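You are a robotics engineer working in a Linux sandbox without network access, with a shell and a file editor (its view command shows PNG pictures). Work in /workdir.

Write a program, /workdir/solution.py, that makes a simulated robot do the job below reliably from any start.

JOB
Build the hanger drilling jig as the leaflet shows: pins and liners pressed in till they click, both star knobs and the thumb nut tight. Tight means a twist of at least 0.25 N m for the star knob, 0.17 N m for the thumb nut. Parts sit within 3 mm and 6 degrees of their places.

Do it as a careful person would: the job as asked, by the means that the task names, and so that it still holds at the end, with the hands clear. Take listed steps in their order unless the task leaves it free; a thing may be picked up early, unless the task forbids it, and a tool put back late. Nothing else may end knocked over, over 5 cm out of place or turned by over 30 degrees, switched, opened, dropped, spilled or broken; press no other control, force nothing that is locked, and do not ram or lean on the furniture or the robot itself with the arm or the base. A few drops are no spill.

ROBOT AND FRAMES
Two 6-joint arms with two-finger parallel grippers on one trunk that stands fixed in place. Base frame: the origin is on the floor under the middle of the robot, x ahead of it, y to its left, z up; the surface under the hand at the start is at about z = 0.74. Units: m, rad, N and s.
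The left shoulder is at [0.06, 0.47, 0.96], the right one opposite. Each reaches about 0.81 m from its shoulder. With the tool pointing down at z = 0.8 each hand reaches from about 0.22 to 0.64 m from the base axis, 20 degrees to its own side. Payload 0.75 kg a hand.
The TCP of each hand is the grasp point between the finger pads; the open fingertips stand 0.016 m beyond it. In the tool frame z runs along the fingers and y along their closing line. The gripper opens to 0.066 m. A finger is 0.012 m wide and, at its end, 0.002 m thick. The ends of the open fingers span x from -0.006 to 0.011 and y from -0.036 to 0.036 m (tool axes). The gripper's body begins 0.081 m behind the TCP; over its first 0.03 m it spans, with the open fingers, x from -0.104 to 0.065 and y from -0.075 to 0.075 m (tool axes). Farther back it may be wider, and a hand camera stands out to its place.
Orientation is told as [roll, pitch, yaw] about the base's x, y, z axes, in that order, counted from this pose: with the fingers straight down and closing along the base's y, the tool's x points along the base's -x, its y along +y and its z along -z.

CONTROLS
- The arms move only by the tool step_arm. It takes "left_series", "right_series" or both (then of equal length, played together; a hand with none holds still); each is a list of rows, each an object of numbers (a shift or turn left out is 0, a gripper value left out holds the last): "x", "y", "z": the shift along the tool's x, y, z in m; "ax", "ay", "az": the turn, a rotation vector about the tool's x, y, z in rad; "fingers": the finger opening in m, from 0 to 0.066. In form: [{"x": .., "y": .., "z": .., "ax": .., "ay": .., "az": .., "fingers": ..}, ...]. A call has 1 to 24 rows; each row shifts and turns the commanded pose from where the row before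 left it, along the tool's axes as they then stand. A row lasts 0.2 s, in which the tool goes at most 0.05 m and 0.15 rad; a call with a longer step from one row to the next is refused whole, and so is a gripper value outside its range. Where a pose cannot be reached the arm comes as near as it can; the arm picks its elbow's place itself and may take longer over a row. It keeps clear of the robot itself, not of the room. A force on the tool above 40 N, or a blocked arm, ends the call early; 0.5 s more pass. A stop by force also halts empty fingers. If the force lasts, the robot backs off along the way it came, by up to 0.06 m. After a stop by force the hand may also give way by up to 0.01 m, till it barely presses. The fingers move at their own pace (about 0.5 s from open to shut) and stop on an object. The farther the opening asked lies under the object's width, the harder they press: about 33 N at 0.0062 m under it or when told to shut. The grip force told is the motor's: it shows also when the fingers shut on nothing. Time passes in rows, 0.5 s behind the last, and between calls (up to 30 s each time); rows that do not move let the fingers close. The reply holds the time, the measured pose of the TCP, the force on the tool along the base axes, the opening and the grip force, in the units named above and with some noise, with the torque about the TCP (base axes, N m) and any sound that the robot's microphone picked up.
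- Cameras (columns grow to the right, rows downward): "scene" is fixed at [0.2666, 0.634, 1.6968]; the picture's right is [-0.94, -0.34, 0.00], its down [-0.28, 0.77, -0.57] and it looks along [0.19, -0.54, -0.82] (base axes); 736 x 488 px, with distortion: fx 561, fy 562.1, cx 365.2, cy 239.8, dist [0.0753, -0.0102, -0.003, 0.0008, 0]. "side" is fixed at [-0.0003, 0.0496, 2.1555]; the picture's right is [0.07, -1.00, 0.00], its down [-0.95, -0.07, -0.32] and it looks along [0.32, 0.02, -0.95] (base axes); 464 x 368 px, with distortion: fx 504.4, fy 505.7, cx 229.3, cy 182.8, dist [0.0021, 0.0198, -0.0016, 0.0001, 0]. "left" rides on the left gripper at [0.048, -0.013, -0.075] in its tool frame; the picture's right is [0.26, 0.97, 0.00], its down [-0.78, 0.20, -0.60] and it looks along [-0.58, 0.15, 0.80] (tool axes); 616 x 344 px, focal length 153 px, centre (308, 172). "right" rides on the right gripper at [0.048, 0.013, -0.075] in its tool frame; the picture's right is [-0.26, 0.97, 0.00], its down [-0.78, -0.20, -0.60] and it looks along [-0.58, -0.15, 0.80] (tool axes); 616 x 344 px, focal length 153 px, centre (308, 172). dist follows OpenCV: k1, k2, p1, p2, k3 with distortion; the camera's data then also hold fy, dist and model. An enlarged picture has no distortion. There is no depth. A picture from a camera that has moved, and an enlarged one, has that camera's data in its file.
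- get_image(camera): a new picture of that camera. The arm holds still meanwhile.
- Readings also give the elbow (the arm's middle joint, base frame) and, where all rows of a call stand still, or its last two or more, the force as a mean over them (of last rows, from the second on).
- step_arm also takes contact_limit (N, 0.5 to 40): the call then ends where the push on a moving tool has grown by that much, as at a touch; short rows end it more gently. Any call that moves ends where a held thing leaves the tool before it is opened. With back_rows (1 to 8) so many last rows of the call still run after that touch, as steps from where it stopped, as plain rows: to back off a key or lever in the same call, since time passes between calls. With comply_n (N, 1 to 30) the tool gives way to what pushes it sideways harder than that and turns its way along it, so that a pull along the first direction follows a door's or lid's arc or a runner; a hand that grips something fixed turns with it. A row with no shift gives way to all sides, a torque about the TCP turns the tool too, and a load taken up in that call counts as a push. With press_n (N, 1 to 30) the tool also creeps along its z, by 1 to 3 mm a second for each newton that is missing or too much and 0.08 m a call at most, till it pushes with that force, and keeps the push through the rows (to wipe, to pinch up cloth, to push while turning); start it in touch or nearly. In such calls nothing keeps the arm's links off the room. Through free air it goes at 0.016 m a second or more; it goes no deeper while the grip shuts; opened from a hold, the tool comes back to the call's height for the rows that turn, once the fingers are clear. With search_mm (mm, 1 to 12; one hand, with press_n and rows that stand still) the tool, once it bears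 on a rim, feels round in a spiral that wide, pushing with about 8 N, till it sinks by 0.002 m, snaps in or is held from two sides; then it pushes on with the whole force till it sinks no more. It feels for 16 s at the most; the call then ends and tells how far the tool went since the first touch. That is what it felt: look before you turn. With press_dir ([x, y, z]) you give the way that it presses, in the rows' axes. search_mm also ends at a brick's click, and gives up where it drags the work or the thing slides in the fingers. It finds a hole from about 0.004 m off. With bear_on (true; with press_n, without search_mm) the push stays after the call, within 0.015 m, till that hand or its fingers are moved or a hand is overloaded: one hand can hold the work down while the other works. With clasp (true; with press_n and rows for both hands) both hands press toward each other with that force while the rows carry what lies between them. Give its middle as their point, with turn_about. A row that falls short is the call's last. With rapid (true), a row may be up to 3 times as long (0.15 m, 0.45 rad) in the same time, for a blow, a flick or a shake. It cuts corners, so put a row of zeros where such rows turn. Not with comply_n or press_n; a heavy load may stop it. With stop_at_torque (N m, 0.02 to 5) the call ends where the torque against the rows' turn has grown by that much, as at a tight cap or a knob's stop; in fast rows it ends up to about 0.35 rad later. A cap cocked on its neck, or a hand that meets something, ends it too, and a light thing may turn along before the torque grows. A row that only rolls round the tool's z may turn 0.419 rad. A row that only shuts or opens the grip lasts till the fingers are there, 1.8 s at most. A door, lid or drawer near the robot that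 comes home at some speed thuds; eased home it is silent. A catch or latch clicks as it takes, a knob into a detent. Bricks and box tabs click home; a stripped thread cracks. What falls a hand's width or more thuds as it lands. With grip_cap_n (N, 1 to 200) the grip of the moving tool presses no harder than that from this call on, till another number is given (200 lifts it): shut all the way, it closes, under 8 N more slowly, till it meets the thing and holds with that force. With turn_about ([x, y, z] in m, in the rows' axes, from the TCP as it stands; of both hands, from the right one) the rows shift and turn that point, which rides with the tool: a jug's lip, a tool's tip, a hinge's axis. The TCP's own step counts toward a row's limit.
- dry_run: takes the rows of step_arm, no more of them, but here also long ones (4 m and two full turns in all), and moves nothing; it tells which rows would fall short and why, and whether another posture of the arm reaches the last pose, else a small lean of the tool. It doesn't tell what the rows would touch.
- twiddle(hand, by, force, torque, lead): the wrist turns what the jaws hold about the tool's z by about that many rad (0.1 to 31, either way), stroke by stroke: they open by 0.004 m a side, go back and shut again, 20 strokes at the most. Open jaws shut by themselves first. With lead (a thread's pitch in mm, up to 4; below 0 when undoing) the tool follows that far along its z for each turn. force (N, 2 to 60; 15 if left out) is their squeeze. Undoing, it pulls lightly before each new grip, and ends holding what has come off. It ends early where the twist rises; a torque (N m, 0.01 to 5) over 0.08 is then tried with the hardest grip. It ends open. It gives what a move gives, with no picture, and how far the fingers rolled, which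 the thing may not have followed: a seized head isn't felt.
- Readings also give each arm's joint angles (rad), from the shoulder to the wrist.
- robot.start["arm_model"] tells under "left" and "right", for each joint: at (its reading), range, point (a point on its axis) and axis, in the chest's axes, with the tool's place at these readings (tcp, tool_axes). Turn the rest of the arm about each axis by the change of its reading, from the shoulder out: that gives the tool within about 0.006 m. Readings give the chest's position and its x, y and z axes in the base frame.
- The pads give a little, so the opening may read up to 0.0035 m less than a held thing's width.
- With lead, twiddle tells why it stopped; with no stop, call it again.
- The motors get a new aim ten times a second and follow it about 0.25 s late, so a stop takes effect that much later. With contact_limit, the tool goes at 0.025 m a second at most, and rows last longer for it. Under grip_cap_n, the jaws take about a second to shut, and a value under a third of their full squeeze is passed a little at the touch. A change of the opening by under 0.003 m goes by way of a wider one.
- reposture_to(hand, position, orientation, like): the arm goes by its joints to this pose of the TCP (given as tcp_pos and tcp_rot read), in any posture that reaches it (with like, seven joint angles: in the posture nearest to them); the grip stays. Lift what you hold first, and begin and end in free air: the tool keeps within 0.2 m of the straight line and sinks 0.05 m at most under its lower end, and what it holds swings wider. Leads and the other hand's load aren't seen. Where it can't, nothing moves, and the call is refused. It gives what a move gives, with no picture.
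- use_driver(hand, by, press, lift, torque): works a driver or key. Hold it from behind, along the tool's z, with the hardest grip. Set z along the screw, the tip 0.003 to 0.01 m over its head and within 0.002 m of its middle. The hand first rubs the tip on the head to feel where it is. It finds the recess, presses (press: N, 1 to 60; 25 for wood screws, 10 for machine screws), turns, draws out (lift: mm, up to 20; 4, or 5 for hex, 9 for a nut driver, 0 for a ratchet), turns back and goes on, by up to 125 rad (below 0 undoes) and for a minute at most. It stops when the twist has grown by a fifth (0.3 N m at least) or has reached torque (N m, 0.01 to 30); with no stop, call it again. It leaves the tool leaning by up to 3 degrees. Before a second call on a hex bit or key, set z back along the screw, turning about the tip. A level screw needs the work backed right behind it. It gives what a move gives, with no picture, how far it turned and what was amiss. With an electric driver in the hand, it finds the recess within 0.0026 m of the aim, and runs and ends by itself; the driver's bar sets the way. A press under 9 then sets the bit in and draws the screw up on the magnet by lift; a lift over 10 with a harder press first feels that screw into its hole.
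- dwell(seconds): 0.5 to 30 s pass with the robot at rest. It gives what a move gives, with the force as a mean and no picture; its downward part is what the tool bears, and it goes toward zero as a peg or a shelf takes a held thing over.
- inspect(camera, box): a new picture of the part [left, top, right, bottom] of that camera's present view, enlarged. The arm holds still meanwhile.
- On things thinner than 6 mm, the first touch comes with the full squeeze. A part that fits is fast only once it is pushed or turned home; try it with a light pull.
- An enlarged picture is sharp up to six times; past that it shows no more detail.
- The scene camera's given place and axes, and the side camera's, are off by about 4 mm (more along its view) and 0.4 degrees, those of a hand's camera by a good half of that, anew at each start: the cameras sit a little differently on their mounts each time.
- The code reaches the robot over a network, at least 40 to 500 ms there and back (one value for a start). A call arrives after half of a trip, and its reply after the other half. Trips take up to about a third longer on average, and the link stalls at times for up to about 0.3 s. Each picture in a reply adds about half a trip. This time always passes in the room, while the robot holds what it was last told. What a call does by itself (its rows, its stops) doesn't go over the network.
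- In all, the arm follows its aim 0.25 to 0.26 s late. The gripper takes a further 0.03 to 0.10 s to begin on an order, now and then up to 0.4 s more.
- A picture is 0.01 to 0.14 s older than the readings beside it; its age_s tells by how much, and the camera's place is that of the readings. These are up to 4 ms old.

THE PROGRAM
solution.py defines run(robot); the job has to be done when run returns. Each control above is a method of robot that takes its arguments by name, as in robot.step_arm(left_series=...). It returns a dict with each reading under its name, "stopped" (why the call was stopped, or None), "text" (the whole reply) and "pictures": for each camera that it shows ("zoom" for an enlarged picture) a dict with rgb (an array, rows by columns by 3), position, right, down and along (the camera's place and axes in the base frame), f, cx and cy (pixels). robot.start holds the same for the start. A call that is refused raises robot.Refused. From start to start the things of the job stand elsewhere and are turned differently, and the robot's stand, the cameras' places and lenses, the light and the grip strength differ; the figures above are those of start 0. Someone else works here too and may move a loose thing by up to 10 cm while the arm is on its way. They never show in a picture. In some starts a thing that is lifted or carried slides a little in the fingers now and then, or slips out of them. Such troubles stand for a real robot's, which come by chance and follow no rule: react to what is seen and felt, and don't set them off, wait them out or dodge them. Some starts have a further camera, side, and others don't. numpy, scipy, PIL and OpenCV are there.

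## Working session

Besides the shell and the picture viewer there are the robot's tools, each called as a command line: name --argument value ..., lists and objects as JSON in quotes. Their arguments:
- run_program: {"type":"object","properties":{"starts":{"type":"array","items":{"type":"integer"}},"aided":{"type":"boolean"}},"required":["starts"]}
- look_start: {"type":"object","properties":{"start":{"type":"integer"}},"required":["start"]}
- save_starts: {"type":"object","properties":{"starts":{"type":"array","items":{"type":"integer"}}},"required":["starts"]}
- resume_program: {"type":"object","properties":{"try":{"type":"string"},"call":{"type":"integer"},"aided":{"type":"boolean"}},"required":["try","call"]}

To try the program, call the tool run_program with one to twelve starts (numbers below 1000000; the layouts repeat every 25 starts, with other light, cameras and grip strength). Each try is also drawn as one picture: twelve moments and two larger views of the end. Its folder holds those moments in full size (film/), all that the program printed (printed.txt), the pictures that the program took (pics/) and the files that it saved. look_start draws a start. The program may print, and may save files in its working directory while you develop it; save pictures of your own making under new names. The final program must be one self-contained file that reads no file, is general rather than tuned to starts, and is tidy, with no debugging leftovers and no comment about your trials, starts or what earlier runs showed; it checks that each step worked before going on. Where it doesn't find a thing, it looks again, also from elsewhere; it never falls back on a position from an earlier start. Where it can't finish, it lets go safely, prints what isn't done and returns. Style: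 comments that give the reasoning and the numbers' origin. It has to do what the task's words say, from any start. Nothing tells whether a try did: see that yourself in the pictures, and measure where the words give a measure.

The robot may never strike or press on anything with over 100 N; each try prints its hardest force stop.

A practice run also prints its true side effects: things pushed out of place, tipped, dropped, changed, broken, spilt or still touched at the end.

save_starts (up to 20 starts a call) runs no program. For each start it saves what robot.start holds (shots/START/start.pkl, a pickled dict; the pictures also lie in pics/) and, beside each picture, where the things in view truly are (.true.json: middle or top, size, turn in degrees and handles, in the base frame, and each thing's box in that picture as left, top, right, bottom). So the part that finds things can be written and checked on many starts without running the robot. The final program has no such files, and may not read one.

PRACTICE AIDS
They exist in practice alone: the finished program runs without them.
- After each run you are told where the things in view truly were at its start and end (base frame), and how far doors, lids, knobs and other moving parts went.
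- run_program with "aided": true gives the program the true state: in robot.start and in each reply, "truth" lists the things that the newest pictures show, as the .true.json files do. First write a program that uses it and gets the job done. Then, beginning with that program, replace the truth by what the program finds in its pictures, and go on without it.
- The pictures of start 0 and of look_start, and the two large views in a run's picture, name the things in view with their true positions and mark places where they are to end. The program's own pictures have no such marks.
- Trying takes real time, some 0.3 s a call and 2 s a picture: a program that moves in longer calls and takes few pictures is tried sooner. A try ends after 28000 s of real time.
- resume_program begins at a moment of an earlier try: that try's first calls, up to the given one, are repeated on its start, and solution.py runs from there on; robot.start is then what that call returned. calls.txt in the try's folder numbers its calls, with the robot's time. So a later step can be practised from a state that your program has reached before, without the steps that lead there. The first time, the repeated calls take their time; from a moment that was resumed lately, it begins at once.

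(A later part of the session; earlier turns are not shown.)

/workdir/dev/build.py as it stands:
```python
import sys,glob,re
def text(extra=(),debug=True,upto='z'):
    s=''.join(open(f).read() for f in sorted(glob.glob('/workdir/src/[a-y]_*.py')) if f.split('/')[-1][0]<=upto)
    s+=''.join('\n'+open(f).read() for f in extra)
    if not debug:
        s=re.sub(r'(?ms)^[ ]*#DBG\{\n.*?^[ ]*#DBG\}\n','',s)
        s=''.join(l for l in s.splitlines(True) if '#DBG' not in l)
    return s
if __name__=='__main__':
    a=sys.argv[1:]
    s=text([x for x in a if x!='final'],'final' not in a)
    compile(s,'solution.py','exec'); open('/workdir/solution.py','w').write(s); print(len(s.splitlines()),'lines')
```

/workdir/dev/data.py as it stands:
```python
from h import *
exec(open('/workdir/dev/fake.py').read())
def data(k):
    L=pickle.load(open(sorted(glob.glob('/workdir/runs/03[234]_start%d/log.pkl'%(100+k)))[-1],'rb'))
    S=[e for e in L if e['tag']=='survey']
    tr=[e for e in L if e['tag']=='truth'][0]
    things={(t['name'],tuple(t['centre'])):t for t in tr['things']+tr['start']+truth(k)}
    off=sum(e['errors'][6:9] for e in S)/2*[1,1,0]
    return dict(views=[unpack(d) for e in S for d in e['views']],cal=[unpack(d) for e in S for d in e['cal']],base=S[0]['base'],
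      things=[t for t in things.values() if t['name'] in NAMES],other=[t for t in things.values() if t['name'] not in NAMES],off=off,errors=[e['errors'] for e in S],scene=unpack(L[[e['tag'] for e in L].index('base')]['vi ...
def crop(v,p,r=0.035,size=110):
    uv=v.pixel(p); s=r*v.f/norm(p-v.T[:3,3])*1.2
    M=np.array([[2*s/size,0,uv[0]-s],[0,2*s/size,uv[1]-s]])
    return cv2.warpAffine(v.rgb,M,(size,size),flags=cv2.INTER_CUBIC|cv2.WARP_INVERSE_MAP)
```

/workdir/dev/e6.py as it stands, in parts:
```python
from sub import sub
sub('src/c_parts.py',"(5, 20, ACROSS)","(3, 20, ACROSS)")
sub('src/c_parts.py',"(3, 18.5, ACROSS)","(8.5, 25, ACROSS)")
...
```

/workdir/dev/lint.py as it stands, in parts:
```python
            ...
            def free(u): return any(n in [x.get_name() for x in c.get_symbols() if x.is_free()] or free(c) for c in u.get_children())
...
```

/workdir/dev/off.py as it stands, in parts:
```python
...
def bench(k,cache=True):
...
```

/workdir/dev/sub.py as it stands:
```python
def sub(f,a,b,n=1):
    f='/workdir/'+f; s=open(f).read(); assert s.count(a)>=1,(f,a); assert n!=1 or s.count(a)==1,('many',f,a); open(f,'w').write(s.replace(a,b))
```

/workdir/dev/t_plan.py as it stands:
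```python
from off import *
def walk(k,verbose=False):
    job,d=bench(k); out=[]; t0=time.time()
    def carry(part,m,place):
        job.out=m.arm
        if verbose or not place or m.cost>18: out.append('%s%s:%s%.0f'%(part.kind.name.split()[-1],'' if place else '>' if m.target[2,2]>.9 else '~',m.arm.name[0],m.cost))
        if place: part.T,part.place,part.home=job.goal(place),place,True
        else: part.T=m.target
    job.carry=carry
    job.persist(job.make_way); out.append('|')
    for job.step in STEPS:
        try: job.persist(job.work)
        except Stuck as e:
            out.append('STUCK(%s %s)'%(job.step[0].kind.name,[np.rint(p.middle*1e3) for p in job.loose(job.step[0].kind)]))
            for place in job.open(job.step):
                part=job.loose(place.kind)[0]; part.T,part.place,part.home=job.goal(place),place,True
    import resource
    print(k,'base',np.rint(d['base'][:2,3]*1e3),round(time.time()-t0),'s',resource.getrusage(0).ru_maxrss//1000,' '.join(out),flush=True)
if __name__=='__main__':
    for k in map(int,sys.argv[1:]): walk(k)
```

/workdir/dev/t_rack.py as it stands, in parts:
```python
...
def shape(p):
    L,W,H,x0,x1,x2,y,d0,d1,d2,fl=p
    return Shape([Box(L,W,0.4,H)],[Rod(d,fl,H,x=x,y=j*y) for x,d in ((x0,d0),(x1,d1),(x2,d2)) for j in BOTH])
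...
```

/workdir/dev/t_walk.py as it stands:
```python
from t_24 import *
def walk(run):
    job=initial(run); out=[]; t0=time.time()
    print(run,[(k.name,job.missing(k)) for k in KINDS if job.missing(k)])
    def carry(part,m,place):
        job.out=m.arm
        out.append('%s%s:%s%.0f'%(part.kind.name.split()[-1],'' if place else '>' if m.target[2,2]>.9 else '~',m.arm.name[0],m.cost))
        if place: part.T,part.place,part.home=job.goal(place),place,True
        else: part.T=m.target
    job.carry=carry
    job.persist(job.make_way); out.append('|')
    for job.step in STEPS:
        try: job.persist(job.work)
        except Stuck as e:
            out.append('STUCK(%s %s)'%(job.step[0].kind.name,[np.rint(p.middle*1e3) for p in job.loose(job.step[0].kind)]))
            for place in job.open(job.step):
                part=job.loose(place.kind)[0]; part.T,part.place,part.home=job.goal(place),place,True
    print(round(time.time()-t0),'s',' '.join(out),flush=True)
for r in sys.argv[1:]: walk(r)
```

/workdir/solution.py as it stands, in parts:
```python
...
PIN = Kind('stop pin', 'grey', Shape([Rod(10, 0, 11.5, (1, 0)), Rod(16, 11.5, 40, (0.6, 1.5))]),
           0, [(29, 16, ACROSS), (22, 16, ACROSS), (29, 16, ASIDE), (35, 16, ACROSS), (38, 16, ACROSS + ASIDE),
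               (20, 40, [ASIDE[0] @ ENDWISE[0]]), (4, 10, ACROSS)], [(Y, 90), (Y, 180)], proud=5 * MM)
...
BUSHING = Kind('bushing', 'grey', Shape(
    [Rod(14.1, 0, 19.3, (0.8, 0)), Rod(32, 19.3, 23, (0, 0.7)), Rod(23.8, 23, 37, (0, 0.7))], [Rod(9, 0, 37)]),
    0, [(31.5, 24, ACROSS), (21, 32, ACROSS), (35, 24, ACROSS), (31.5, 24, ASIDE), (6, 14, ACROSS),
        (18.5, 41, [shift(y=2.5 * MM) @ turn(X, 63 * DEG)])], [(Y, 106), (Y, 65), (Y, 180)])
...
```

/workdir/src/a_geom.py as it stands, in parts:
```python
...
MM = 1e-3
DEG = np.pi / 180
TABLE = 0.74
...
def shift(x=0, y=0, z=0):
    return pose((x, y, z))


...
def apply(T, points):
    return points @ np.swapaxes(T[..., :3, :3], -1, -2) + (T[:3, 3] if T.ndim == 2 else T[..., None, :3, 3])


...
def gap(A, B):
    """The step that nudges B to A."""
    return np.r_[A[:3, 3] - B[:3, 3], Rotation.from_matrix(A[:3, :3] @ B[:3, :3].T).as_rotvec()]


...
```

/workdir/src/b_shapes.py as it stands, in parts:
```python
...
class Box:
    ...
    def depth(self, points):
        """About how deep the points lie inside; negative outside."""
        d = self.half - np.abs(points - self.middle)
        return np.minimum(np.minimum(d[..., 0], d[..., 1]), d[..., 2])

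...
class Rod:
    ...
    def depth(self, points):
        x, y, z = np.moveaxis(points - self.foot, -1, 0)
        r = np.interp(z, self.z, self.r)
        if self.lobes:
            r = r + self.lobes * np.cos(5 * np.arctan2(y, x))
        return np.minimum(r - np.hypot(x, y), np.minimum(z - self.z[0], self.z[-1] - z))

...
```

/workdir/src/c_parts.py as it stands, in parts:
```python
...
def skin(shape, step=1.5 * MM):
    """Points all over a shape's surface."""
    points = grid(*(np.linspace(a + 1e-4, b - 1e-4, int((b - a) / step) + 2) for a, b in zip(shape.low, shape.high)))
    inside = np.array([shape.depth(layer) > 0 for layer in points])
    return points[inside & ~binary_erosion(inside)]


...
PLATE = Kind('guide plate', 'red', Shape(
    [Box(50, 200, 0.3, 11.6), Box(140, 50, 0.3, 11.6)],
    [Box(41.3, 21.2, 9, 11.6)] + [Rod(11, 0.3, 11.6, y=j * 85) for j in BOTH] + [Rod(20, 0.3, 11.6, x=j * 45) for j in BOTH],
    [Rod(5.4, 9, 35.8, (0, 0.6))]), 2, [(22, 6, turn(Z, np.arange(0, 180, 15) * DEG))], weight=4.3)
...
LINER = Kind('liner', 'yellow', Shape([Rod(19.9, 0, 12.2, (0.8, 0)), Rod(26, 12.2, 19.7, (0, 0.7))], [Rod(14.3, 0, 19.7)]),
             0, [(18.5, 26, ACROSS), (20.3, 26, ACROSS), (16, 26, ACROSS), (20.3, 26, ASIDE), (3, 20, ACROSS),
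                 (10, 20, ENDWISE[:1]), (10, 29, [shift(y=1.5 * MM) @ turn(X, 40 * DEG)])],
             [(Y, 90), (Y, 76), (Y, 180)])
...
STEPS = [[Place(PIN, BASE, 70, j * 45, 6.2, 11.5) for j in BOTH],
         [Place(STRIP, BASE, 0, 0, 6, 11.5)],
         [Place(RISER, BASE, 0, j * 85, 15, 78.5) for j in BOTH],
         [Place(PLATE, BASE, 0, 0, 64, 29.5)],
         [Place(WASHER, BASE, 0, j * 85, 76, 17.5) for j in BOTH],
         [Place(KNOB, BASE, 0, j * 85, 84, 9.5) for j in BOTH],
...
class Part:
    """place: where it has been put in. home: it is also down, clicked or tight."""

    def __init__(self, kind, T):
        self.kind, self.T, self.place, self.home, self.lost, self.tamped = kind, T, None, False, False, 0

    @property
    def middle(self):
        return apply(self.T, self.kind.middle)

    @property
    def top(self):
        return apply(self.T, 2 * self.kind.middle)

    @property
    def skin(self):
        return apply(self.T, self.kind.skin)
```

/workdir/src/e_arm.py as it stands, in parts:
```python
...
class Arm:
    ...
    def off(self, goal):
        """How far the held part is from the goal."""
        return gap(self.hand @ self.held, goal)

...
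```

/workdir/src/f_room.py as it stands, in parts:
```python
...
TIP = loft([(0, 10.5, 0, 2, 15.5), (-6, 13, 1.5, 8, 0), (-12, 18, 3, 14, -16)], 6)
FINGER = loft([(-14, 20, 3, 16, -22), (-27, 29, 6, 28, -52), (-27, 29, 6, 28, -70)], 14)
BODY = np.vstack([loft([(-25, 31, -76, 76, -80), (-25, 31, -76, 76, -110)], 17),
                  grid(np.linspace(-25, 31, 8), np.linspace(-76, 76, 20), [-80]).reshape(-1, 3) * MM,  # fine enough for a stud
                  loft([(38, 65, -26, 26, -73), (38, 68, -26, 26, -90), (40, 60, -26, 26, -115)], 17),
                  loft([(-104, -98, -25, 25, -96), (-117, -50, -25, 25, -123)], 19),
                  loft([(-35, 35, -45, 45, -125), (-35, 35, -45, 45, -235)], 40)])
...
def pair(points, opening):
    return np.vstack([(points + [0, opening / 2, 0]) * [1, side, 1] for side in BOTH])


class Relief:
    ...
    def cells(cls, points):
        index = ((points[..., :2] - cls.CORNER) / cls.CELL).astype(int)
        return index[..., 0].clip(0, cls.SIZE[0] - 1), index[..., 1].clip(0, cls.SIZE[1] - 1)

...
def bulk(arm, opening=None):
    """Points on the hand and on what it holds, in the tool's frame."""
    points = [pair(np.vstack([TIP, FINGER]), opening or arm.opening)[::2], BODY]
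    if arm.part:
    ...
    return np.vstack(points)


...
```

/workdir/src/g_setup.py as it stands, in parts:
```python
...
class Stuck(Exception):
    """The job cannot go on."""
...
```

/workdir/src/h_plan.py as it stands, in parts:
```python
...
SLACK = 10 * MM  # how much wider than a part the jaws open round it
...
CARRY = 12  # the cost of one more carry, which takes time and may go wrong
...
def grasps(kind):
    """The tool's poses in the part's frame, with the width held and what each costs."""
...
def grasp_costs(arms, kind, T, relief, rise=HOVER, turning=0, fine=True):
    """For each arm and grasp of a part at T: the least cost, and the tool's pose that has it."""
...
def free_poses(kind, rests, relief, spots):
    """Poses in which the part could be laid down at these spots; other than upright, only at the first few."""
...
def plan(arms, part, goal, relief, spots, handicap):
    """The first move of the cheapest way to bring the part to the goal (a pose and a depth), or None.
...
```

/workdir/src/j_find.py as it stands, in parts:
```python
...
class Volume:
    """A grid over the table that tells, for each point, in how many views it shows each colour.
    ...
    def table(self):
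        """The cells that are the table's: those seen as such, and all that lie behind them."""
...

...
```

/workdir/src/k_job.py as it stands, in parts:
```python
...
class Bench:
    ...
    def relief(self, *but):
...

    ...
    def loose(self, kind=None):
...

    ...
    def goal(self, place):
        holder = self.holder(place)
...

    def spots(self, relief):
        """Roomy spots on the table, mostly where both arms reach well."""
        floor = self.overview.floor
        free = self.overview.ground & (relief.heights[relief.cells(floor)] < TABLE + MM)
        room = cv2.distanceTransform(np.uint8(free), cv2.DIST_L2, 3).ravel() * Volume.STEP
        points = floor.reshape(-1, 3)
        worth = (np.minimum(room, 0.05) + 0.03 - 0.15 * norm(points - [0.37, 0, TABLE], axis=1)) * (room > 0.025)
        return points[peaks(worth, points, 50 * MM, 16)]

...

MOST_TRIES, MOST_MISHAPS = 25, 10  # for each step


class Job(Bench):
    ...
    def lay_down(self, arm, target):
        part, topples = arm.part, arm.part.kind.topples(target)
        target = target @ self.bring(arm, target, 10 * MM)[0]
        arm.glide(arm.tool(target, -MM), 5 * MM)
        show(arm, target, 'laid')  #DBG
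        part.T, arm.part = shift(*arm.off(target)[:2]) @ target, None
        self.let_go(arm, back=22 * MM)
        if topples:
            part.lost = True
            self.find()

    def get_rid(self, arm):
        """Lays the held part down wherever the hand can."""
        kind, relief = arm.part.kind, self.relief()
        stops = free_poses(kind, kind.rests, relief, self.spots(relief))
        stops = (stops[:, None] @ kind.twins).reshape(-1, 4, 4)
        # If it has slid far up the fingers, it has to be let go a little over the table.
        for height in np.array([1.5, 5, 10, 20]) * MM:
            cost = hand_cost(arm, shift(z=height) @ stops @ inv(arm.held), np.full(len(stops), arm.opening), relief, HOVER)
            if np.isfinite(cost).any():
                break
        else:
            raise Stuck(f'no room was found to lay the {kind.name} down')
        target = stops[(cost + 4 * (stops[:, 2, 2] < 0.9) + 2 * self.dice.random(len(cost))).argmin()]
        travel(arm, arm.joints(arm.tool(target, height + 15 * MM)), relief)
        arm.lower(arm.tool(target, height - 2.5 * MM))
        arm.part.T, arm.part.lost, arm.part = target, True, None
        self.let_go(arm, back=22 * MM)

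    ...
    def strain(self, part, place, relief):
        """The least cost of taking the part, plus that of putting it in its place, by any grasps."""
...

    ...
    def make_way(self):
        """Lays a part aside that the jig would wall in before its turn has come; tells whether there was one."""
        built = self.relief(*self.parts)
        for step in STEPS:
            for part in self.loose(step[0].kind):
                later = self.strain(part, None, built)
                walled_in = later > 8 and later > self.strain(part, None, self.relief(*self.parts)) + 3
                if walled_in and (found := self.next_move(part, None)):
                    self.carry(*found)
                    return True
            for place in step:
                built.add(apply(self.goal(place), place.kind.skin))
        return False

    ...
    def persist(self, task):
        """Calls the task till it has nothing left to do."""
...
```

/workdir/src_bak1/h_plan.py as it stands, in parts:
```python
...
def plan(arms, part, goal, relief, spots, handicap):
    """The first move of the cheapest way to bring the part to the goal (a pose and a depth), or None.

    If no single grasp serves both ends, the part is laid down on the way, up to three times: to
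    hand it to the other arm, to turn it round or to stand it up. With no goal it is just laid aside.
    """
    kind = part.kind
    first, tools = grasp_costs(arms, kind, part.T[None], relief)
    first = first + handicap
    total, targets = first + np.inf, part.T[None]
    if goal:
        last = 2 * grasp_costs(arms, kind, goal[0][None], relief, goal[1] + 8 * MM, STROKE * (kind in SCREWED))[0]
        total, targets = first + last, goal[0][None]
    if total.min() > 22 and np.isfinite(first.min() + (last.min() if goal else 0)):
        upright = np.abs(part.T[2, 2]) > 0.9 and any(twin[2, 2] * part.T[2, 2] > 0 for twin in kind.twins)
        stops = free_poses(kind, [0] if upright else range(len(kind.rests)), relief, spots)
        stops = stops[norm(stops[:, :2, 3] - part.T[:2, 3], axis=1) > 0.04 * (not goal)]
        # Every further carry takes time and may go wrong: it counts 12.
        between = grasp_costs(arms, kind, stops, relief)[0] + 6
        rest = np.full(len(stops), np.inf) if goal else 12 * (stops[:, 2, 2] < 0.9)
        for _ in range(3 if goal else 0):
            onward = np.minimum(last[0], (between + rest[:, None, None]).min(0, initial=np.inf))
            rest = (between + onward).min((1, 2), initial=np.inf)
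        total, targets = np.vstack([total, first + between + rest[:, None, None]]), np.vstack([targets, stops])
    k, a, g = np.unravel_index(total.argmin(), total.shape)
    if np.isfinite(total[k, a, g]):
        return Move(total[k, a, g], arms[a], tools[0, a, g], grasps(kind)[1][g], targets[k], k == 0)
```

View /workdir/pics/span.png

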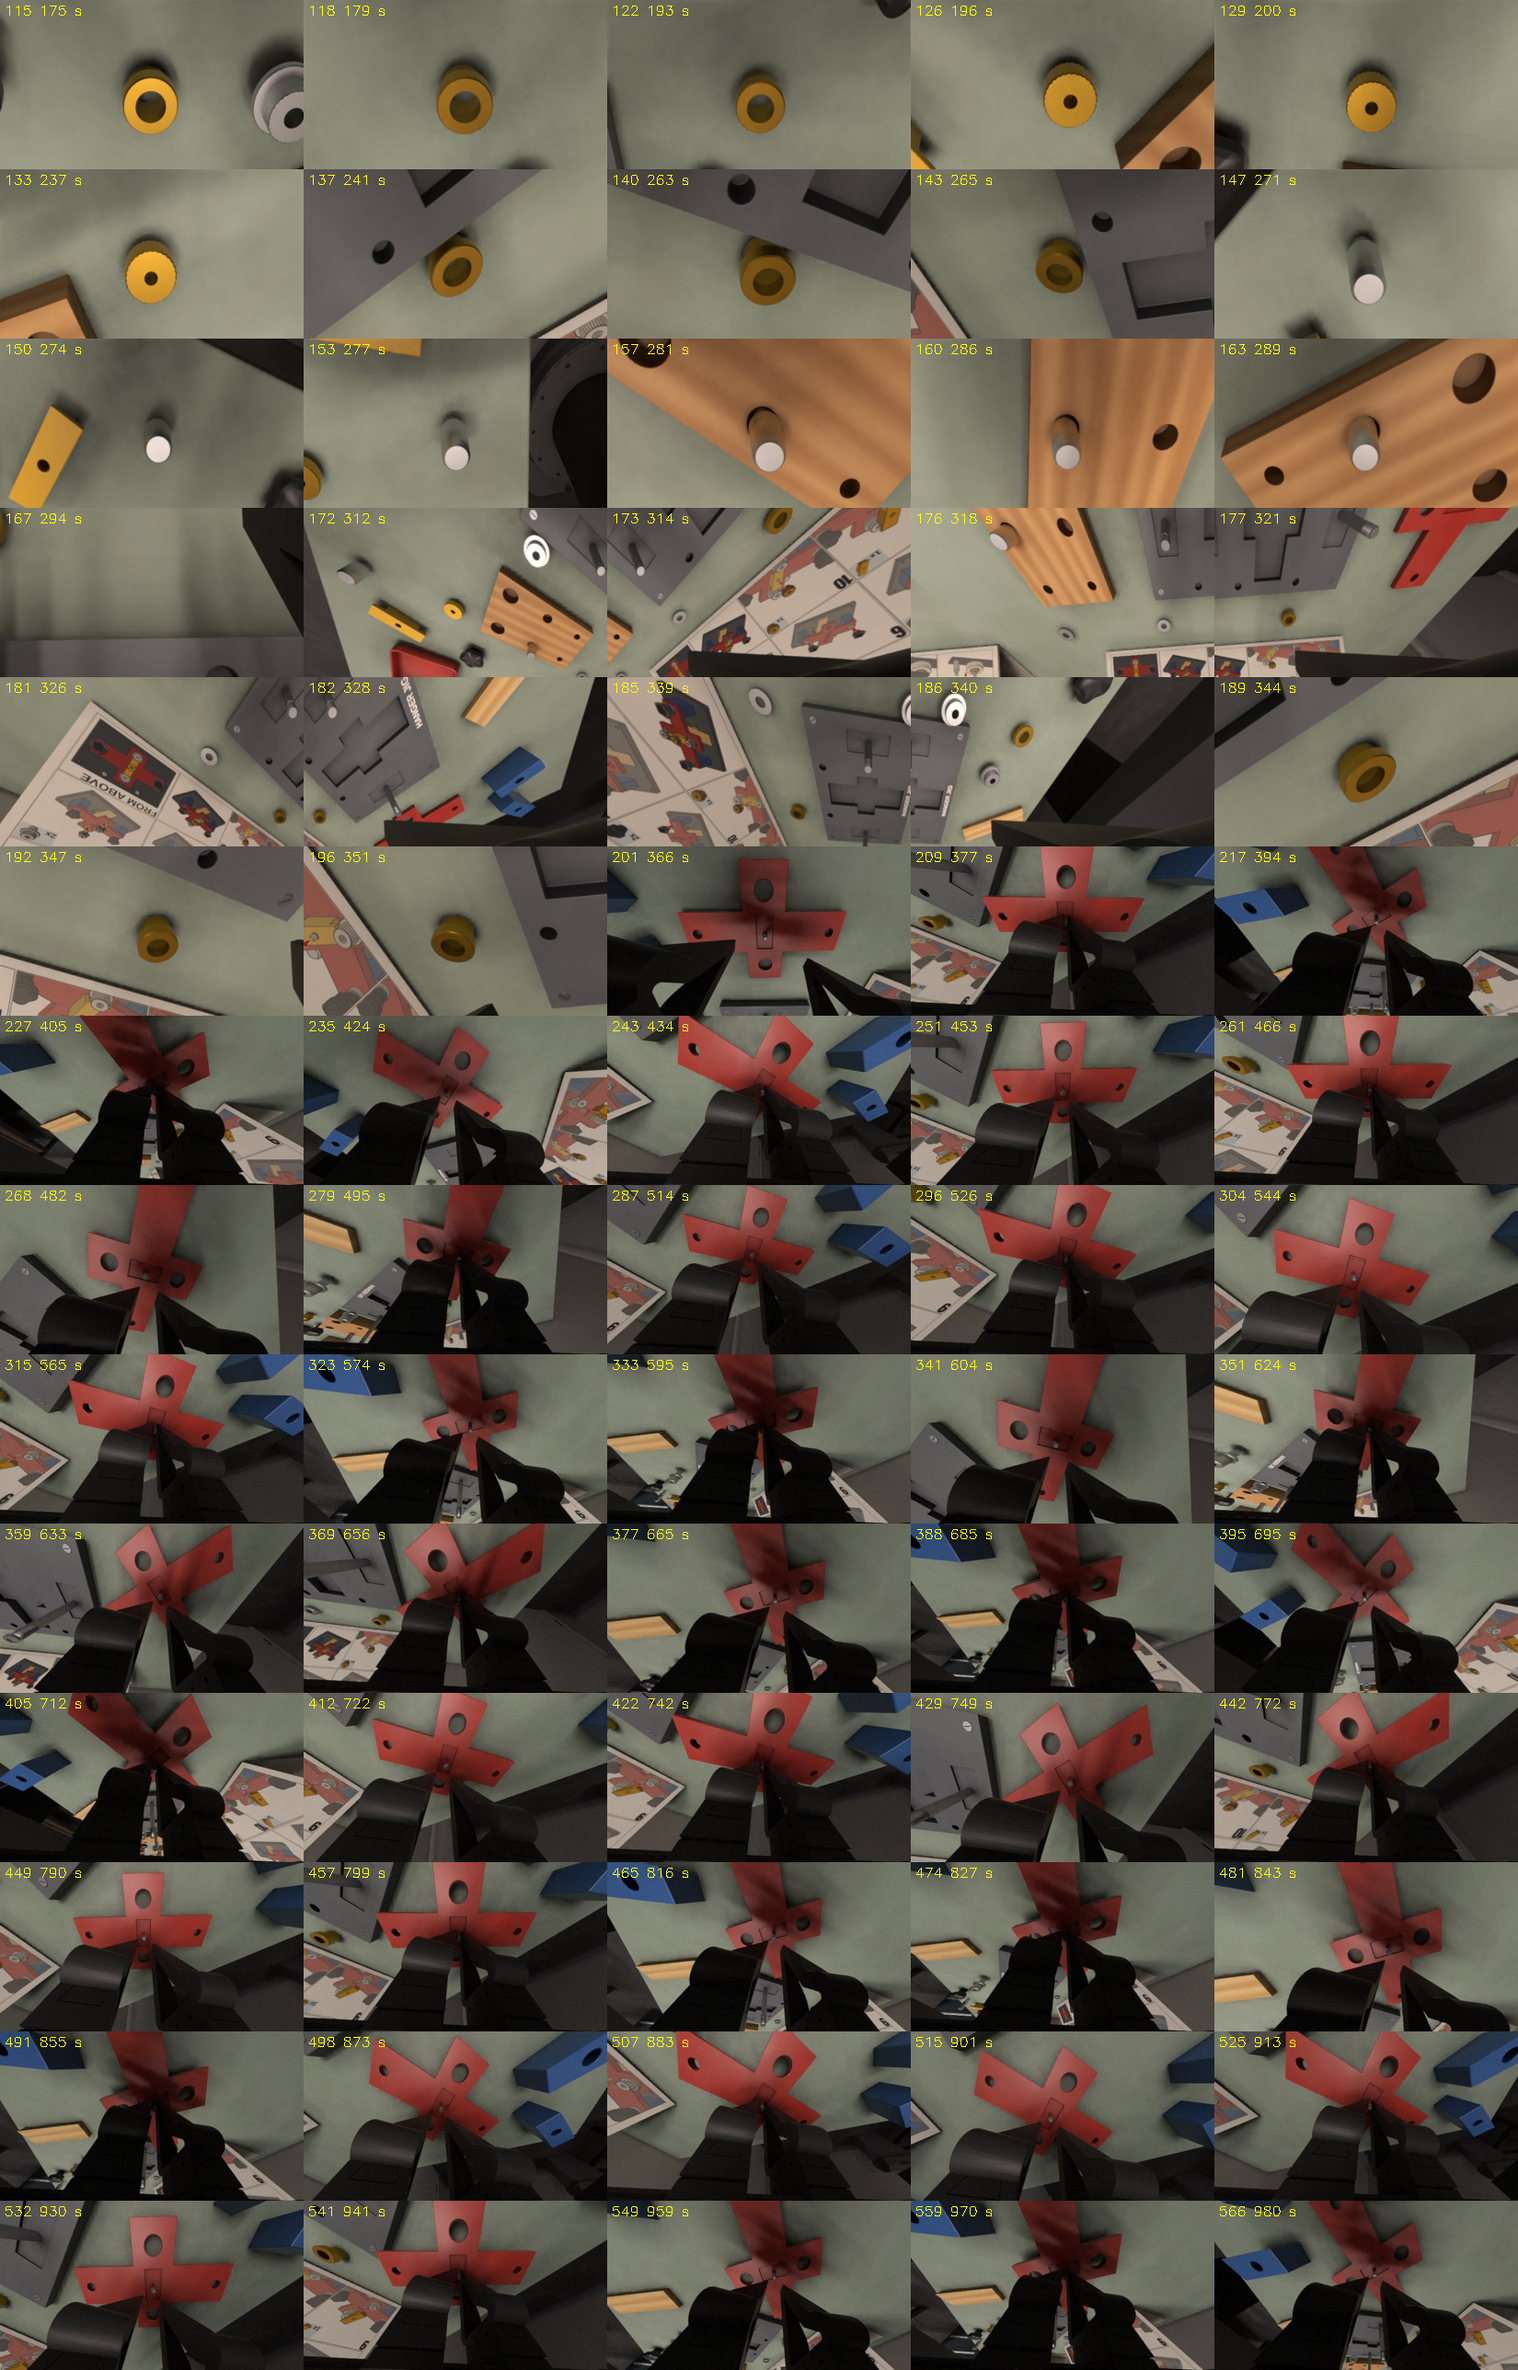

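```bash
cd /workdir/dev; sed -n '/def bench/,/^def /p' off.py | head -30; cat > t_505.py <<'E'
from off import *
def walk(job,tag):
    out=[]; t0=time.time()
    def carry(part,m,place):
        job.out=m.arm
        out.append('%s%s:%s%.0f'%(part.kind.name.split()[-1],'' if place else ('>' if m.target[2,2]>.9 else '~')+'(%d,%d)'%tuple(m.target[:2,3]*1e3),m.arm.name[0],m.cost))
        if place: part.T,part.place,part.home=job.goal(place),place,True
        else: part.T=m.target
        if len(out)>LIM: raise Stuck('cut')
    job.carry=carry
    try:
        job.persist(job.make_way); out.append('|')
        if FULL:
            for job.step in STEPS: job.persist(job.work)
    except Stuck as e: out.append('STUCK(%s)'%e)
    print(tag,round(time.time()-t0),'s',' '.join(out),flush=True)
LIM,FULL=4,False
if __name__=='__main__':
    job,d=bench(5)
    l=max(job.loose(LINER),key=lambda p:p.middle[0]); print(l.middle, job.fixtures[0].T[:3,3])
    l.T=shift(0.030,0.068)@l.T
    pl=job.loose(PLATE)[0]
    print('strain',job.strain(l,None,job.relief(l)),'without plate',job.strain(l,None,job.relief(l,pl)))
    print(np.rint(job.spots(job.relief(pl))[:,:2]*1e3).tolist())
    walk(job,'505')
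E
OMP_NUM_THREADS=1 timeout 200 python3 t_505.py
```

```text
def bench(k,cache=True):
    d=data(k)
    r=types.SimpleNamespace(start=start(k)); r.start.setdefault('stopped',None); r.start.setdefault('text','')
    job=Job(r); V=[]
    for a,arm in enumerate(job.arms):
        arm.errors=d['errors'][a]; arm.tone=table_tone(d['views'][10*a:10*a+10])
        V+=[paint(v,arm.tone) for v in d['views'][10*a:10*a+10]+d['cal'][8*a:8*a+8]]
    base=Part(BASE,d['base']); job.fixtures.append(base); job.explained.add(base.skin)
    f='/workdir/dev/found%d.pkl'%k
    if cache and os.path.exists(f):
        job.overview=Volume(V)
        for n,T in pickle.load(open(f,'rb')): job.admit(Part([x for x in KINDS+[RACK] if x.name==n][0],T))
        return job,d
    looks=[]
    def identify(p):
        for t in d['things']:
            if NAMES[t['name']] is p.kind and norm(np.array(t['centre'])+d['off']-p.middle)<.012 and abs(np.degrees(np.arccos(np.clip(p.T[2,2],-1,1)))-t['tilt'])<15: looks.append(p.kind.name[-5:]); return p
        looks.append('FALSE '+p.kind.name[-5:]+str(np.rint(p.middle*1e3)))
        for t in d['things']:
            if NAMES[t['name']].colour==p.kind.colour and norm(np.array(t['centre'])+d['off']-p.middle)<.012 and job.missing(NAMES[t['name']]) and t['tilt']<3: return Part(NAMES[t['name']],shift(*d['off'])@true_pose(t))
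    job.identify=identify; t0=time.time(); job.take_stock(V)
    print(k,len(job.parts),len(job.fixtures),round(time.time()-t0),looks,flush=True)
    pickle.dump([(p.kind.name,p.T) for p in job.fixtures[1:]+job.parts],open(f,'wb'))
    return job,d
if __name__=='__main__':
    for k in map(int,sys.argv[1:]): bench(k,False)
[ 0.62 -0.04  0.75] [ 0.52 -0.02  0.74]
strain inf without plate 32.54211573026935
[[380.0, -18.0], [320.0, -60.0], [311.0, 102.0], [389.0, 123.0], [296.0, -105.0], [437.0, 144.0], [488.0, 144.0], [386.0, -192.0], [428.0, 195.0], [278.0, 63.0], [539.0, 144.0], [479.0, 195.0], [404.0, 75.0], [284.0, 147.0], [362.0, -237.0], [398.0, -126.0]]
505 12 s plate>(479,195):l8 |
```

```bash
cd /workdir; cp -r src src_bak7; cat > dev/t_505b.py <<'E'
import t_505
from t_505 import *
import copy
t_505.LIM=5
job0,d=bench(5); poses=[p.T.copy() for p in job0.parts]
for dx,dy in eval(sys.argv[1]):
    for p,T in zip(job0.parts,poses): p.T=T.copy(); p.asides=0
    job=job0; job.out=None
    l=max(job.loose(LINER),key=lambda p:p.middle[0]); l.T=shift(dx*MM,dy*MM)@l.T
    pl=job.loose(PLATE)[0]
    walk(job,'%d %d strain %.0f/%.0f'%(dx,dy,job.strain(l,None,job.relief(l)),job.strain(l,None,job.relief(l,pl))))
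    print('    after: %.0f'%job.strain(l,None,job.relief(l)),flush=True)
E
cd dev; (OMP_NUM_THREADS=1 timeout 100 python3 t_505b.py "[(30,68),(27,68)]" > /tmp/a1 2>&1 & OMP_NUM_THREADS=1 timeout 100 python3 t_505b.py "[(33,70),(28,65)]" > /tmp/a2 2>&1; wait); cat /tmp/a1 /tmp/a2; cd ..; sed -n '/^def plan/,$p' src/h_plan.py; sed -n '/def strain/,/def carry/p' src/k_job.py
```

```text
30 68 strain inf/33 15 s plate>(479,195):l8 |
    after: inf
27 68 strain 19/19 15 s liner>(590,144):l31 |
    after: 0
33 70 strain inf/34 12 s plate>(479,195):l8 |
    after: inf
28 65 strain inf/33 15 s plate>(479,195):l8 |
    after: inf
def plan(arms, part, goal, relief, spots, handicap):
    """The first move of the cheapest way to bring the part to the goal (a pose and a depth), or None.

    If no single grasp serves both ends, the part is laid down on the way, up to three times: to
    hand it to the other arm, to turn it round or to stand it up. With no goal it is just laid aside.
    """
    kind = part.kind
    first, tools = grasp_costs(arms, kind, part.T, relief)
    first, last = first + handicap, placing_costs(arms, kind, *goal, relief) if goal else np.zeros(1)
    total, targets = (first + (last if goal else np.inf))[None], (goal[0] if goal else part.T)[None]
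    if total.min() > first.min() + last.min() + CARRY:
        upright = (part.T @ kind.twins)[:, 2, 2].max() > 0.9
        stops = free_poses(kind, kind.rests[:1] if upright else kind.rests + kind.tips, relief, spots)
        stops = stops[norm(stops[:, :2, 3] - part.T[:2, 3], axis=1) > 0.04 * (not goal)]
        between = np.reshape([grasp_costs(arms, kind, T, relief, fine=False)[0] for T in stops], (-1, *first.shape)) + CARRY / 2
        rest = np.full(len(stops), np.inf) if goal else CARRY * (stops[:, 2, 2] < 0.9)
        for _ in range(3 if goal else 0):
            onward = np.minimum(last, (between + rest[:, None, None]).min(0, initial=np.inf))
            rest = (between + onward).min((1, 2), initial=np.inf)
            rest[kind.topples(stops)] = rest[stops[:, 2, 2] > 0.99].min(initial=np.inf) + CARRY
        total, targets = np.vstack([total, first + between + rest[:, None, None]]), np.vstack([targets, stops])
    k, a, g = np.unravel_index(total.argmin(), total.shape)
    if np.isfinite(total[k, a, g]):
        Move.cost = total[k, a, g]  #DBG
        return Move(arms[a], tools[a, g], grasps(kind)[1][g], targets[k], k == 0)
    def strain(self, part, place, relief):
        """The least cost of taking the part, plus that of putting it in its place, by any grasps."""
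        cost = grasp_costs(self.arms, part.kind, part.T, relief)[0].min()
        return cost + (placing_costs(self.arms, part.kind, self.goal(place), place.depth, relief).min() if place else 0)

    def in_the_way(self, part, place):
        """A loose part that lies on this one, or on the base once that is to be covered, or that hems the hand in."""
        under = Relief()
        under.add(part.skin)
        if place and place.kind in LARGE:
            under.add(self.holder(place).skin)
        ends = [part.middle, self.goal(place)[:3, 3]] if place else [part.middle]
        others = sorted((p for p in self.loose() if p is not part), key=lambda p: min(norm(p.middle - end) for end in ends))
        for other in others:
            if under.heights[under.cells(other.middle)] > TABLE and other.skin[:, 2].min() > part.skin[:, 2].min() + 2 * MM:
                return other
        strain = self.strain(part, place, self.relief(part))
        if strain > CARRY and self.strain(part, place, self.relief(part, *others[:5])) < strain - CARRY:
            return min(others[:5], key=lambda other: self.strain(part, place, self.relief(part, other)))

    def next_move(self, part, place, depth=2):
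        """On the way to bringing the part to the place, or aside: the part to move next, the move, and
        the place if that move brings it there."""
        if depth and (other := self.in_the_way(part, place)):
            if found := self.next_move(other, place if other.kind is part.kind else None, depth - 1):
                return found
        relief, handicap = self.relief(part), self.handicap(len(grasps(part.kind)[0]))
        move = plan(self.arms, part, place and (self.goal(place), place.depth), relief, self.spots(relief), handicap)
        return move and (part, move, place if move.last else None)

    def carry(self, part, move, place):
```

```bash
cd /workdir/dev; cat > t_505c.py <<'E'
from t_505 import *
job,d=bench(5)
l=max(job.loose(LINER),key=lambda p:p.middle[0]); l.T=shift(.030,.068)@l.T
pl=job.loose(PLATE)[0]; rel=job.relief(l,pl)
c,t=grasp_costs(job.arms,LINER,l.T,rel); best=np.unravel_index(c.argmin(),c.shape); print(c.min(1),np.isfinite(c).sum(1),np.sort(c.ravel())[:8])
tool=t[best]; print(np.round(tool,2))
hand=apply(tool,np.vstack([pair(np.vstack([TIP,FINGER]),.036),BODY]))
print('low hand',np.rint(hand[hand[:,2]<TABLE+.05][::8]*1e3).tolist())
rel=job.relief(pl); sp=job.spots(rel); stops=free_poses(PLATE,PLATE.rests[:1],rel,sp)
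print(len(stops),[(np.rint(T[:2,3]*1e3).tolist(),round(gap(T,np.eye(4))[5]/DEG),round(PLATE.shape.depth(apply(inv(T),hand)).max()*1e3)) for T in stops])
print('now',pl.T[:2,3],PLATE.shape.depth(apply(inv(pl.T),hand)).max())
floor=job.overview.floor; free=job.overview.ground&(rel.heights[rel.cells(floor)]<TABLE+MM)
im=np.uint8(free*200); im=cv2.cvtColor(im,8)
for p,col in ((hand[hand[:,2]<TABLE+.05],(0,0,255)),(sp,(255,0,0)),(pl.skin[::7],(0,160,0))):
    ij=((p-Volume.CORNER)/Volume.STEP).astype(int); im[ij[:,0],ij[:,1]]=col
cv2.imwrite('/workdir/pics/free.png',cv2.resize(im[::-1,::-1],None,fx=3,fy=3,interpolation=0))
# later strains
for k,st in enumerate(STEPS[:6]):
    for place,p in zip(st,job.loose(st[0].kind)): p.T,p.place,p.home=job.goal(place),place,True
    print(st[0].kind.name,job.strain(l,None,job.relief(l)),job.strain(l,None,job.relief(l,pl)))
E
OMP_NUM_THREADS=1 timeout 100 python3 t_505c.py
```

```text
[32.54   inf] [2 0] [32.54 44.43   inf   inf   inf   inf   inf   inf]
[[ 0.46 -0.7   0.55  0.64]
 [-0.46 -0.72 -0.53  0.03]
 [ 0.76 -0.01 -0.65  0.76]
 [ 0.    0.    0.    1.  ]]
low hand [[645.0, 61.0, 764.0], [657.0, 58.0, 761.0], [659.0, 44.0, 757.0], [657.0, 46.0, 762.0], [664.0, 38.0, 758.0], [668.0, 34.0, 757.0], [654.0, 51.0, 780.0], [658.0, 47.0, 779.0], [666.0, 42.0, 773.0], [667.0, 51.0, 783.0], [623.0, 101.0, 782.0], [634.0, 73.0, 770.0], [646.0, 89.0, 782.0], [612.0, 27.0, 764.0], [618.0, 28.0, 768.0], [629.0, 13.0, 756.0], [626.0, 14.0, 762.0], [636.0, 9.0, 758.0], [641.0, 7.0, 757.0], [617.0, 13.0, 779.0], [623.0, 11.0, 778.0], [632.0, 7.0, 773.0], [629.0, 17.0, 787.0], [579.0, 46.0, 776.0], [597.0, 35.0, 770.0], [609.0, 35.0, 780.0], [517.0, 144.0, 753.0], [538.0, 124.0, 746.0], [559.0, 149.0, 764.0]]
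8 [([479.0, 195.0], 46, 6), ([479.0, 195.0], 52, 6), ([479.0, 195.0], 57, 6), ([479.0, 195.0], 63, 5), ([479.0, 195.0], 121, -2), ([479.0, 195.0], 126, -2), ([479.0, 195.0], 132, -2), ([479.0, 195.0], 138, -2)]
now [0.51 0.22] -0.0014825008217773097
stop pin inf inf
backing strip inf inf
riser inf inf
guide plate inf inf
washer inf inf
star knob inf inf
```

View /workdir/pics/free.png

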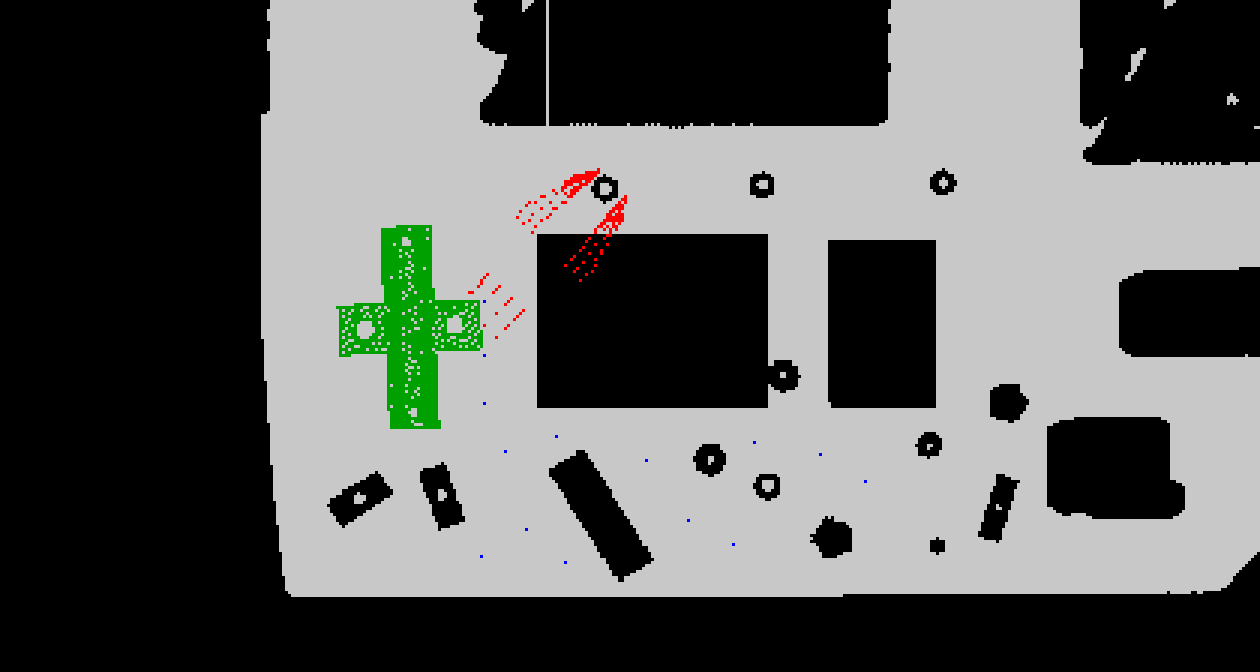

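```bash
cd /workdir; cat > /tmp/ed.py <<'E'
import sys; sys.path.insert(0,'/workdir/dev')
from sub import sub
sub('src/c_parts.py','''    """place: where it has been put in. home: it is also down, clicked or tight."""
''','''    """place: where it has been put in. home: it is also down, clicked or tight.

    tamped, laid: how often it has been pushed with the fingertips, and laid down on the table.
    """
''')
sub('src/c_parts.py',"""        self.kind, self.T, self.place, self.home, self.lost, self.tamped = kind, T, None, False, False, 0
""","""        self.kind, self.T, self.place, self.home, self.lost = kind, T, None, False, False
        self.tamped, self.laid = 0, 0
""")
sub('src/h_plan.py',"def plan(arms, part, goal, relief, spots, handicap):","def plan(arms, part, goal, relief, spots, handicap, keep_clear):")
sub('src/h_plan.py',"""With no goal it is just laid aside.
""","""With no goal it is just laid aside,
    if possible a centimetre or more from the points of keep_clear.
""")
sub('src/h_plan.py',"""        rest = np.full(len(stops), np.inf) if goal else CARRY * (stops[:, 2, 2] < 0.9)
""","""        if goal:
            rest = np.full(len(stops), np.inf)
        else:
            hinders = kind.shape.depth(apply(inv(stops), keep_clear)).max(1, initial=-1) > -10 * MM
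            rest = CARRY * (2.0 * hinders + (stops[:, 2, 2] < 0.9))
""")
sub('src/k_job.py','''    def spots(self, relief):
        """Roomy spots on the table, mostly where both arms reach well."""
''','''    def spots(self, kind, relief):
        """Roomy spots on the table, mostly where both arms reach well."""
        ample = kind.radius + 10 * MM if kind is PLATE else 0.05
''')
sub('src/k_job.py',"np.minimum(room, 0.05) + 0.03","np.minimum(room, ample) + 0.03")
sub('src/k_job.py',"relief, self.spots(relief))\n","relief, self.spots(kind, relief))\n")
sub('src/k_job.py',"""MOST_TRIES, MOST_MISHAPS = 25, 10  # for each step
""","""MOST_TRIES, MOST_MISHAPS = 25, 10  # for each step
MOST_SHIFTS = 3  # laying a part aside more often than that will not make room either
""")
sub('src/k_job.py',"""        part.T, arm.part = shift(*arm.off(target)[:2]) @ target, None
""","""        part.T, part.laid, arm.part = shift(*arm.off(target)[:2]) @ target, part.laid + 1, None
""")
sub('src/k_job.py',"""        if strain > CARRY and self.strain(part, place, self.relief(part, *others[:5])) < strain - CARRY:
            return min(others[:5], key=lambda other: self.strain(part, place, self.relief(part, other)))

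    def next_move(self, part, place, depth=2):
""",'''        near = [other for other in others[:5] if other.laid < MOST_SHIFTS]
        if near and strain > CARRY and self.strain(part, place, self.relief(part, *near)) < strain - CARRY:
            return min(near, key=lambda other: self.strain(part, place, self.relief(part, other)))

    def room_needed(self, part, place, relief):
        """Points on the hand where it would best take the part, and best put it in its place."""
        points = []
        for T in [part.T, self.goal(place)] if place else [part.T]:
            costs, tools = grasp_costs(self.arms, part.kind, T, relief)
            a, g = np.unravel_index(costs.argmin(), costs.shape)
            points.append(apply(tools[a, g], bulk(self.arms[a], grasps(part.kind)[1][g] + SLACK)))
        return np.vstack(points)

    def next_move(self, part, place, depth=2, keep_clear=np.zeros((0, 3))):
''')
sub('src/k_job.py',"""            if found := self.next_move(other, place if other.kind is part.kind else None, depth - 1):
""","""            needed = np.vstack([keep_clear, self.room_needed(part, place, self.relief(part, other))])
            if found := self.next_move(other, place if other.kind is part.kind else None, depth - 1, needed):
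""")
sub('src/k_job.py',"""        move = plan(self.arms, part, place and (self.goal(place), place.depth), relief, self.spots(relief), handicap)
""","""        goal = place and (self.goal(place), place.depth)
        move = plan(self.arms, part, goal, relief, self.spots(part.kind, relief), handicap, keep_clear)
""")
sub('src/k_job.py',"if walled_in and (found :=","if walled_in and part.laid < MOST_SHIFTS and (found :=")
E
python3 /tmp/ed.py; grep -n "spots(" src/*.py | cut -c1-150; cd dev; sed -i 's/else: part.T=m.target/else: part.T=m.target; part.laid+=1/' t_505.py t_walk.py t_plan.py; sed -i 's/p.asides=0/p.laid=0/' t_505b.py; (OMP_NUM_THREADS=1 timeout 100 python3 t_505b.py "[(30,68),(27,68)]" > /tmp/a1 2>&1 & OMP_NUM_THREADS=1 timeout 100 python3 t_505b.py "[(33,70),(28,65)]" > /tmp/a2 2>&1; wait); cat /tmp/a1 /tmp/a2
```

```text
src/k_job.py:77:    def spots(self, kind, relief):
src/k_job.py:358:        stops = free_poses(kind, kind.rests, relief, self.spots(kind, relief))
src/k_job.py:507:        move = plan(self.arms, part, goal, relief, self.spots(part.kind, relief), handicap, keep_clear)
30 68 strain inf/33 25 s plate>(563,255):l8 liner>(278,63):l42 |
    after: 0
27 68 strain 19/19 13 s liner>(590,144):l31 |
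    after: 0
33 70 strain inf/34 24 s plate>(563,255):l8 liner>(278,63):l44 |
    after: 0
28 65 strain inf/33 24 s plate>(563,255):l8 liner>(278,63):l42 |
    after: 0
```

```bash
cd /workdir/dev; cat > t_505d.py <<'E'
import t_505
from t_505 import *
t_505.LIM,t_505.FULL=2,True
job,d=bench(3)
# a loose part hemming in a place, and laying the plate down anywhere
pin=job.loose(PIN)[1]; other=job.loose(BUSHING)[0]; place=STEPS[0][0]
need=job.room_needed(pin,place,job.relief(pin,other)); print(need.shape,need.min(0),need.max(0))
m=job.next_move(other,None,0,need); print(m and m[1].target[:3,3])
for k in (PLATE,PIN):
    p=job.loose(k)[0]; rel=job.relief(p); print(k.name,len(free_poses(k,k.rests,rel,job.spots(k,rel))))
for n in (1,7,11,19):
    job,d=bench(n); p=job.loose(PLATE)[0]; rel=job.relief(p); st=free_poses(PLATE,PLATE.rests,rel,job.spots(PLATE,rel))
    m=job.next_move(p,None,0); print(n,len(st),m and (np.rint(m[1].target[:2,3]*1e3),m[1].cost),flush=True)
E
(OMP_NUM_THREADS=1 timeout 75 python3 t_505d.py > /tmp/a1 2>&1 & OMP_NUM_THREADS=1 timeout 90 python3 t_plan.py 3 > /tmp/a2 2>&1; wait); cat /tmp/a1 /tmp/a2; cd ..; python3 dev/build.py final; python3 dev/lint.py | grep -v "unused local"; diff dev/final_v1.py solution.py; cp solution.py dev/final_v2.py
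```

```text
(1094, 3) [ 0.37 -0.02  0.76] [0.66 0.2  1.03]
[ 0.38 -0.05  0.74]
guide plate 186
stop pin 80
1 165 (array([437., 402.]), np.float64(8.000001867561917))
7 204 (array([599., 297.]), np.float64(8.055635240524184))
11 134 (array([602., 315.]), np.float64(8.000026096859763))
19 252 (array([554., 264.]), np.float64(8.000024703844849))
3 base [572.  35.] 83 s 338 bushing>:l11 | pin:l18 pin>:r63 pin:l51 strip>:l34 strip:l22 riser>:l25 washer>:r18 bar>:r23
2232 lines
unused globals ['run']
undefined self top
stored never read set()
blank runs []
383c383,386
<     """place: where it has been put in. home: it is also down, clicked or tight."""
---
>     """place: where it has been put in. home: it is also down, clicked or tight.
> 
>     tamped, laid: how often it has been pushed with the fingertips, and laid down on the table.
>     """
386c389,390
<         self.kind, self.T, self.place, self.home, self.lost, self.tamped = kind, T, None, False, False, 0
---
>         self.kind, self.T, self.place, self.home, self.lost = kind, T, None, False, False
>         self.tamped, self.laid = 0, 0
1185c1189
< def plan(arms, part, goal, relief, spots, handicap):
---
> def plan(arms, part, goal, relief, spots, handicap, keep_clear):
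1189c1193,1194
<     hand it to the other arm, to turn it round or to stand it up. With no goal it is just laid aside.
---
>     hand it to the other arm, to turn it round or to stand it up. With no goal it is just laid aside,
>     if possible a centimetre or more from the points of keep_clear.
1200c1205,1209
<         rest = np.full(len(stops), np.inf) if goal else CARRY * (stops[:, 2, 2] < 0.9)
---
>         if goal:
>             rest = np.full(len(stops), np.inf)
>         else:
>             hinders = kind.shape.depth(apply(inv(stops), keep_clear)).max(1, initial=-1) > -10 * MM
>             rest = CARRY * (2.0 * hinders + (stops[:, 2, 2] < 0.9))
1707c1716
<     def spots(self, relief):
---
>     def spots(self, kind, relief):
1708a1718
>         ample = kind.radius + 10 * MM if kind is PLATE else 0.05
1713c1723
<         worth = (np.minimum(room, 0.05) + 0.03 - 0.15 * norm(points - [0.37, 0, TABLE], axis=1)) * (room > 0.025)
---
>         worth = (np.minimum(room, ample) + 0.03 - 0.15 * norm(points - [0.37, 0, TABLE], axis=1)) * (room > 0.025)
1834a1845
> MOST_SHIFTS = 3  # laying a part aside more often than that will not make room either
1962c1973
<         part.T, arm.part = shift(*arm.off(target)[:2]) @ target, None
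---
>         part.T, part.laid, arm.part = shift(*arm.off(target)[:2]) @ target, part.laid + 1, None
1971c1982
<         stops = free_poses(kind, kind.rests, relief, self.spots(relief))
---
>         stops = free_poses(kind, kind.rests, relief, self.spots(kind, relief))
2094,2095c2105,2116
<         if strain > CARRY and self.strain(part, place, self.relief(part, *others[:5])) < strain - CARRY:
<             return min(others[:5], key=lambda other: self.strain(part, place, self.relief(part, other)))
---
>         near = [other for other in others[:5] if other.laid < MOST_SHIFTS]
>         if near and strain > CARRY and self.strain(part, place, self.relief(part, *near)) < strain - CARRY:
>             return min(near, key=lambda other: self.strain(part, place, self.relief(part, other)))
> 
>     def room_needed(self, part, place, relief):
>         """Points on the hand where it would best take the part, and best put it in its place."""
>         points = []
>         for T in [part.T, self.goal(place)] if place else [part.T]:
>             costs, tools = grasp_costs(self.arms, part.kind, T, relief)
>             a, g = np.unravel_index(costs.argmin(), costs.shape)
>             points.append(apply(tools[a, g], bulk(self.arms[a], grasps(part.kind)[1][g] + SLACK)))
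>         return np.vstack(points)
2097c2118
<     def next_move(self, part, place, depth=2):
---
>     def next_move(self, part, place, depth=2, keep_clear=np.zeros((0, 3))):
2101c2122,2123
<             if found := self.next_move(other, place if other.kind is part.kind else None, depth - 1):
---
>             needed = np.vstack([keep_clear, self.room_needed(part, place, self.relief(part, other))])
>             if found := self.next_move(other, place if other.kind is part.kind else None, depth - 1, needed):
2104c2126,2127
<         move = plan(self.arms, part, place and (self.goal(place), place.depth), relief, self.spots(relief), handicap)
---
>         goal = place and (self.goal(place), place.depth)
>         move = plan(self.arms, part, goal, relief, self.spots(part.kind, relief), handicap, keep_clear)
2126c2149
<                 if walled_in and (found := self.next_move(part, None)):
---
>                 if walled_in and part.laid < MOST_SHIFTS and (found := self.next_move(part, None)):
```

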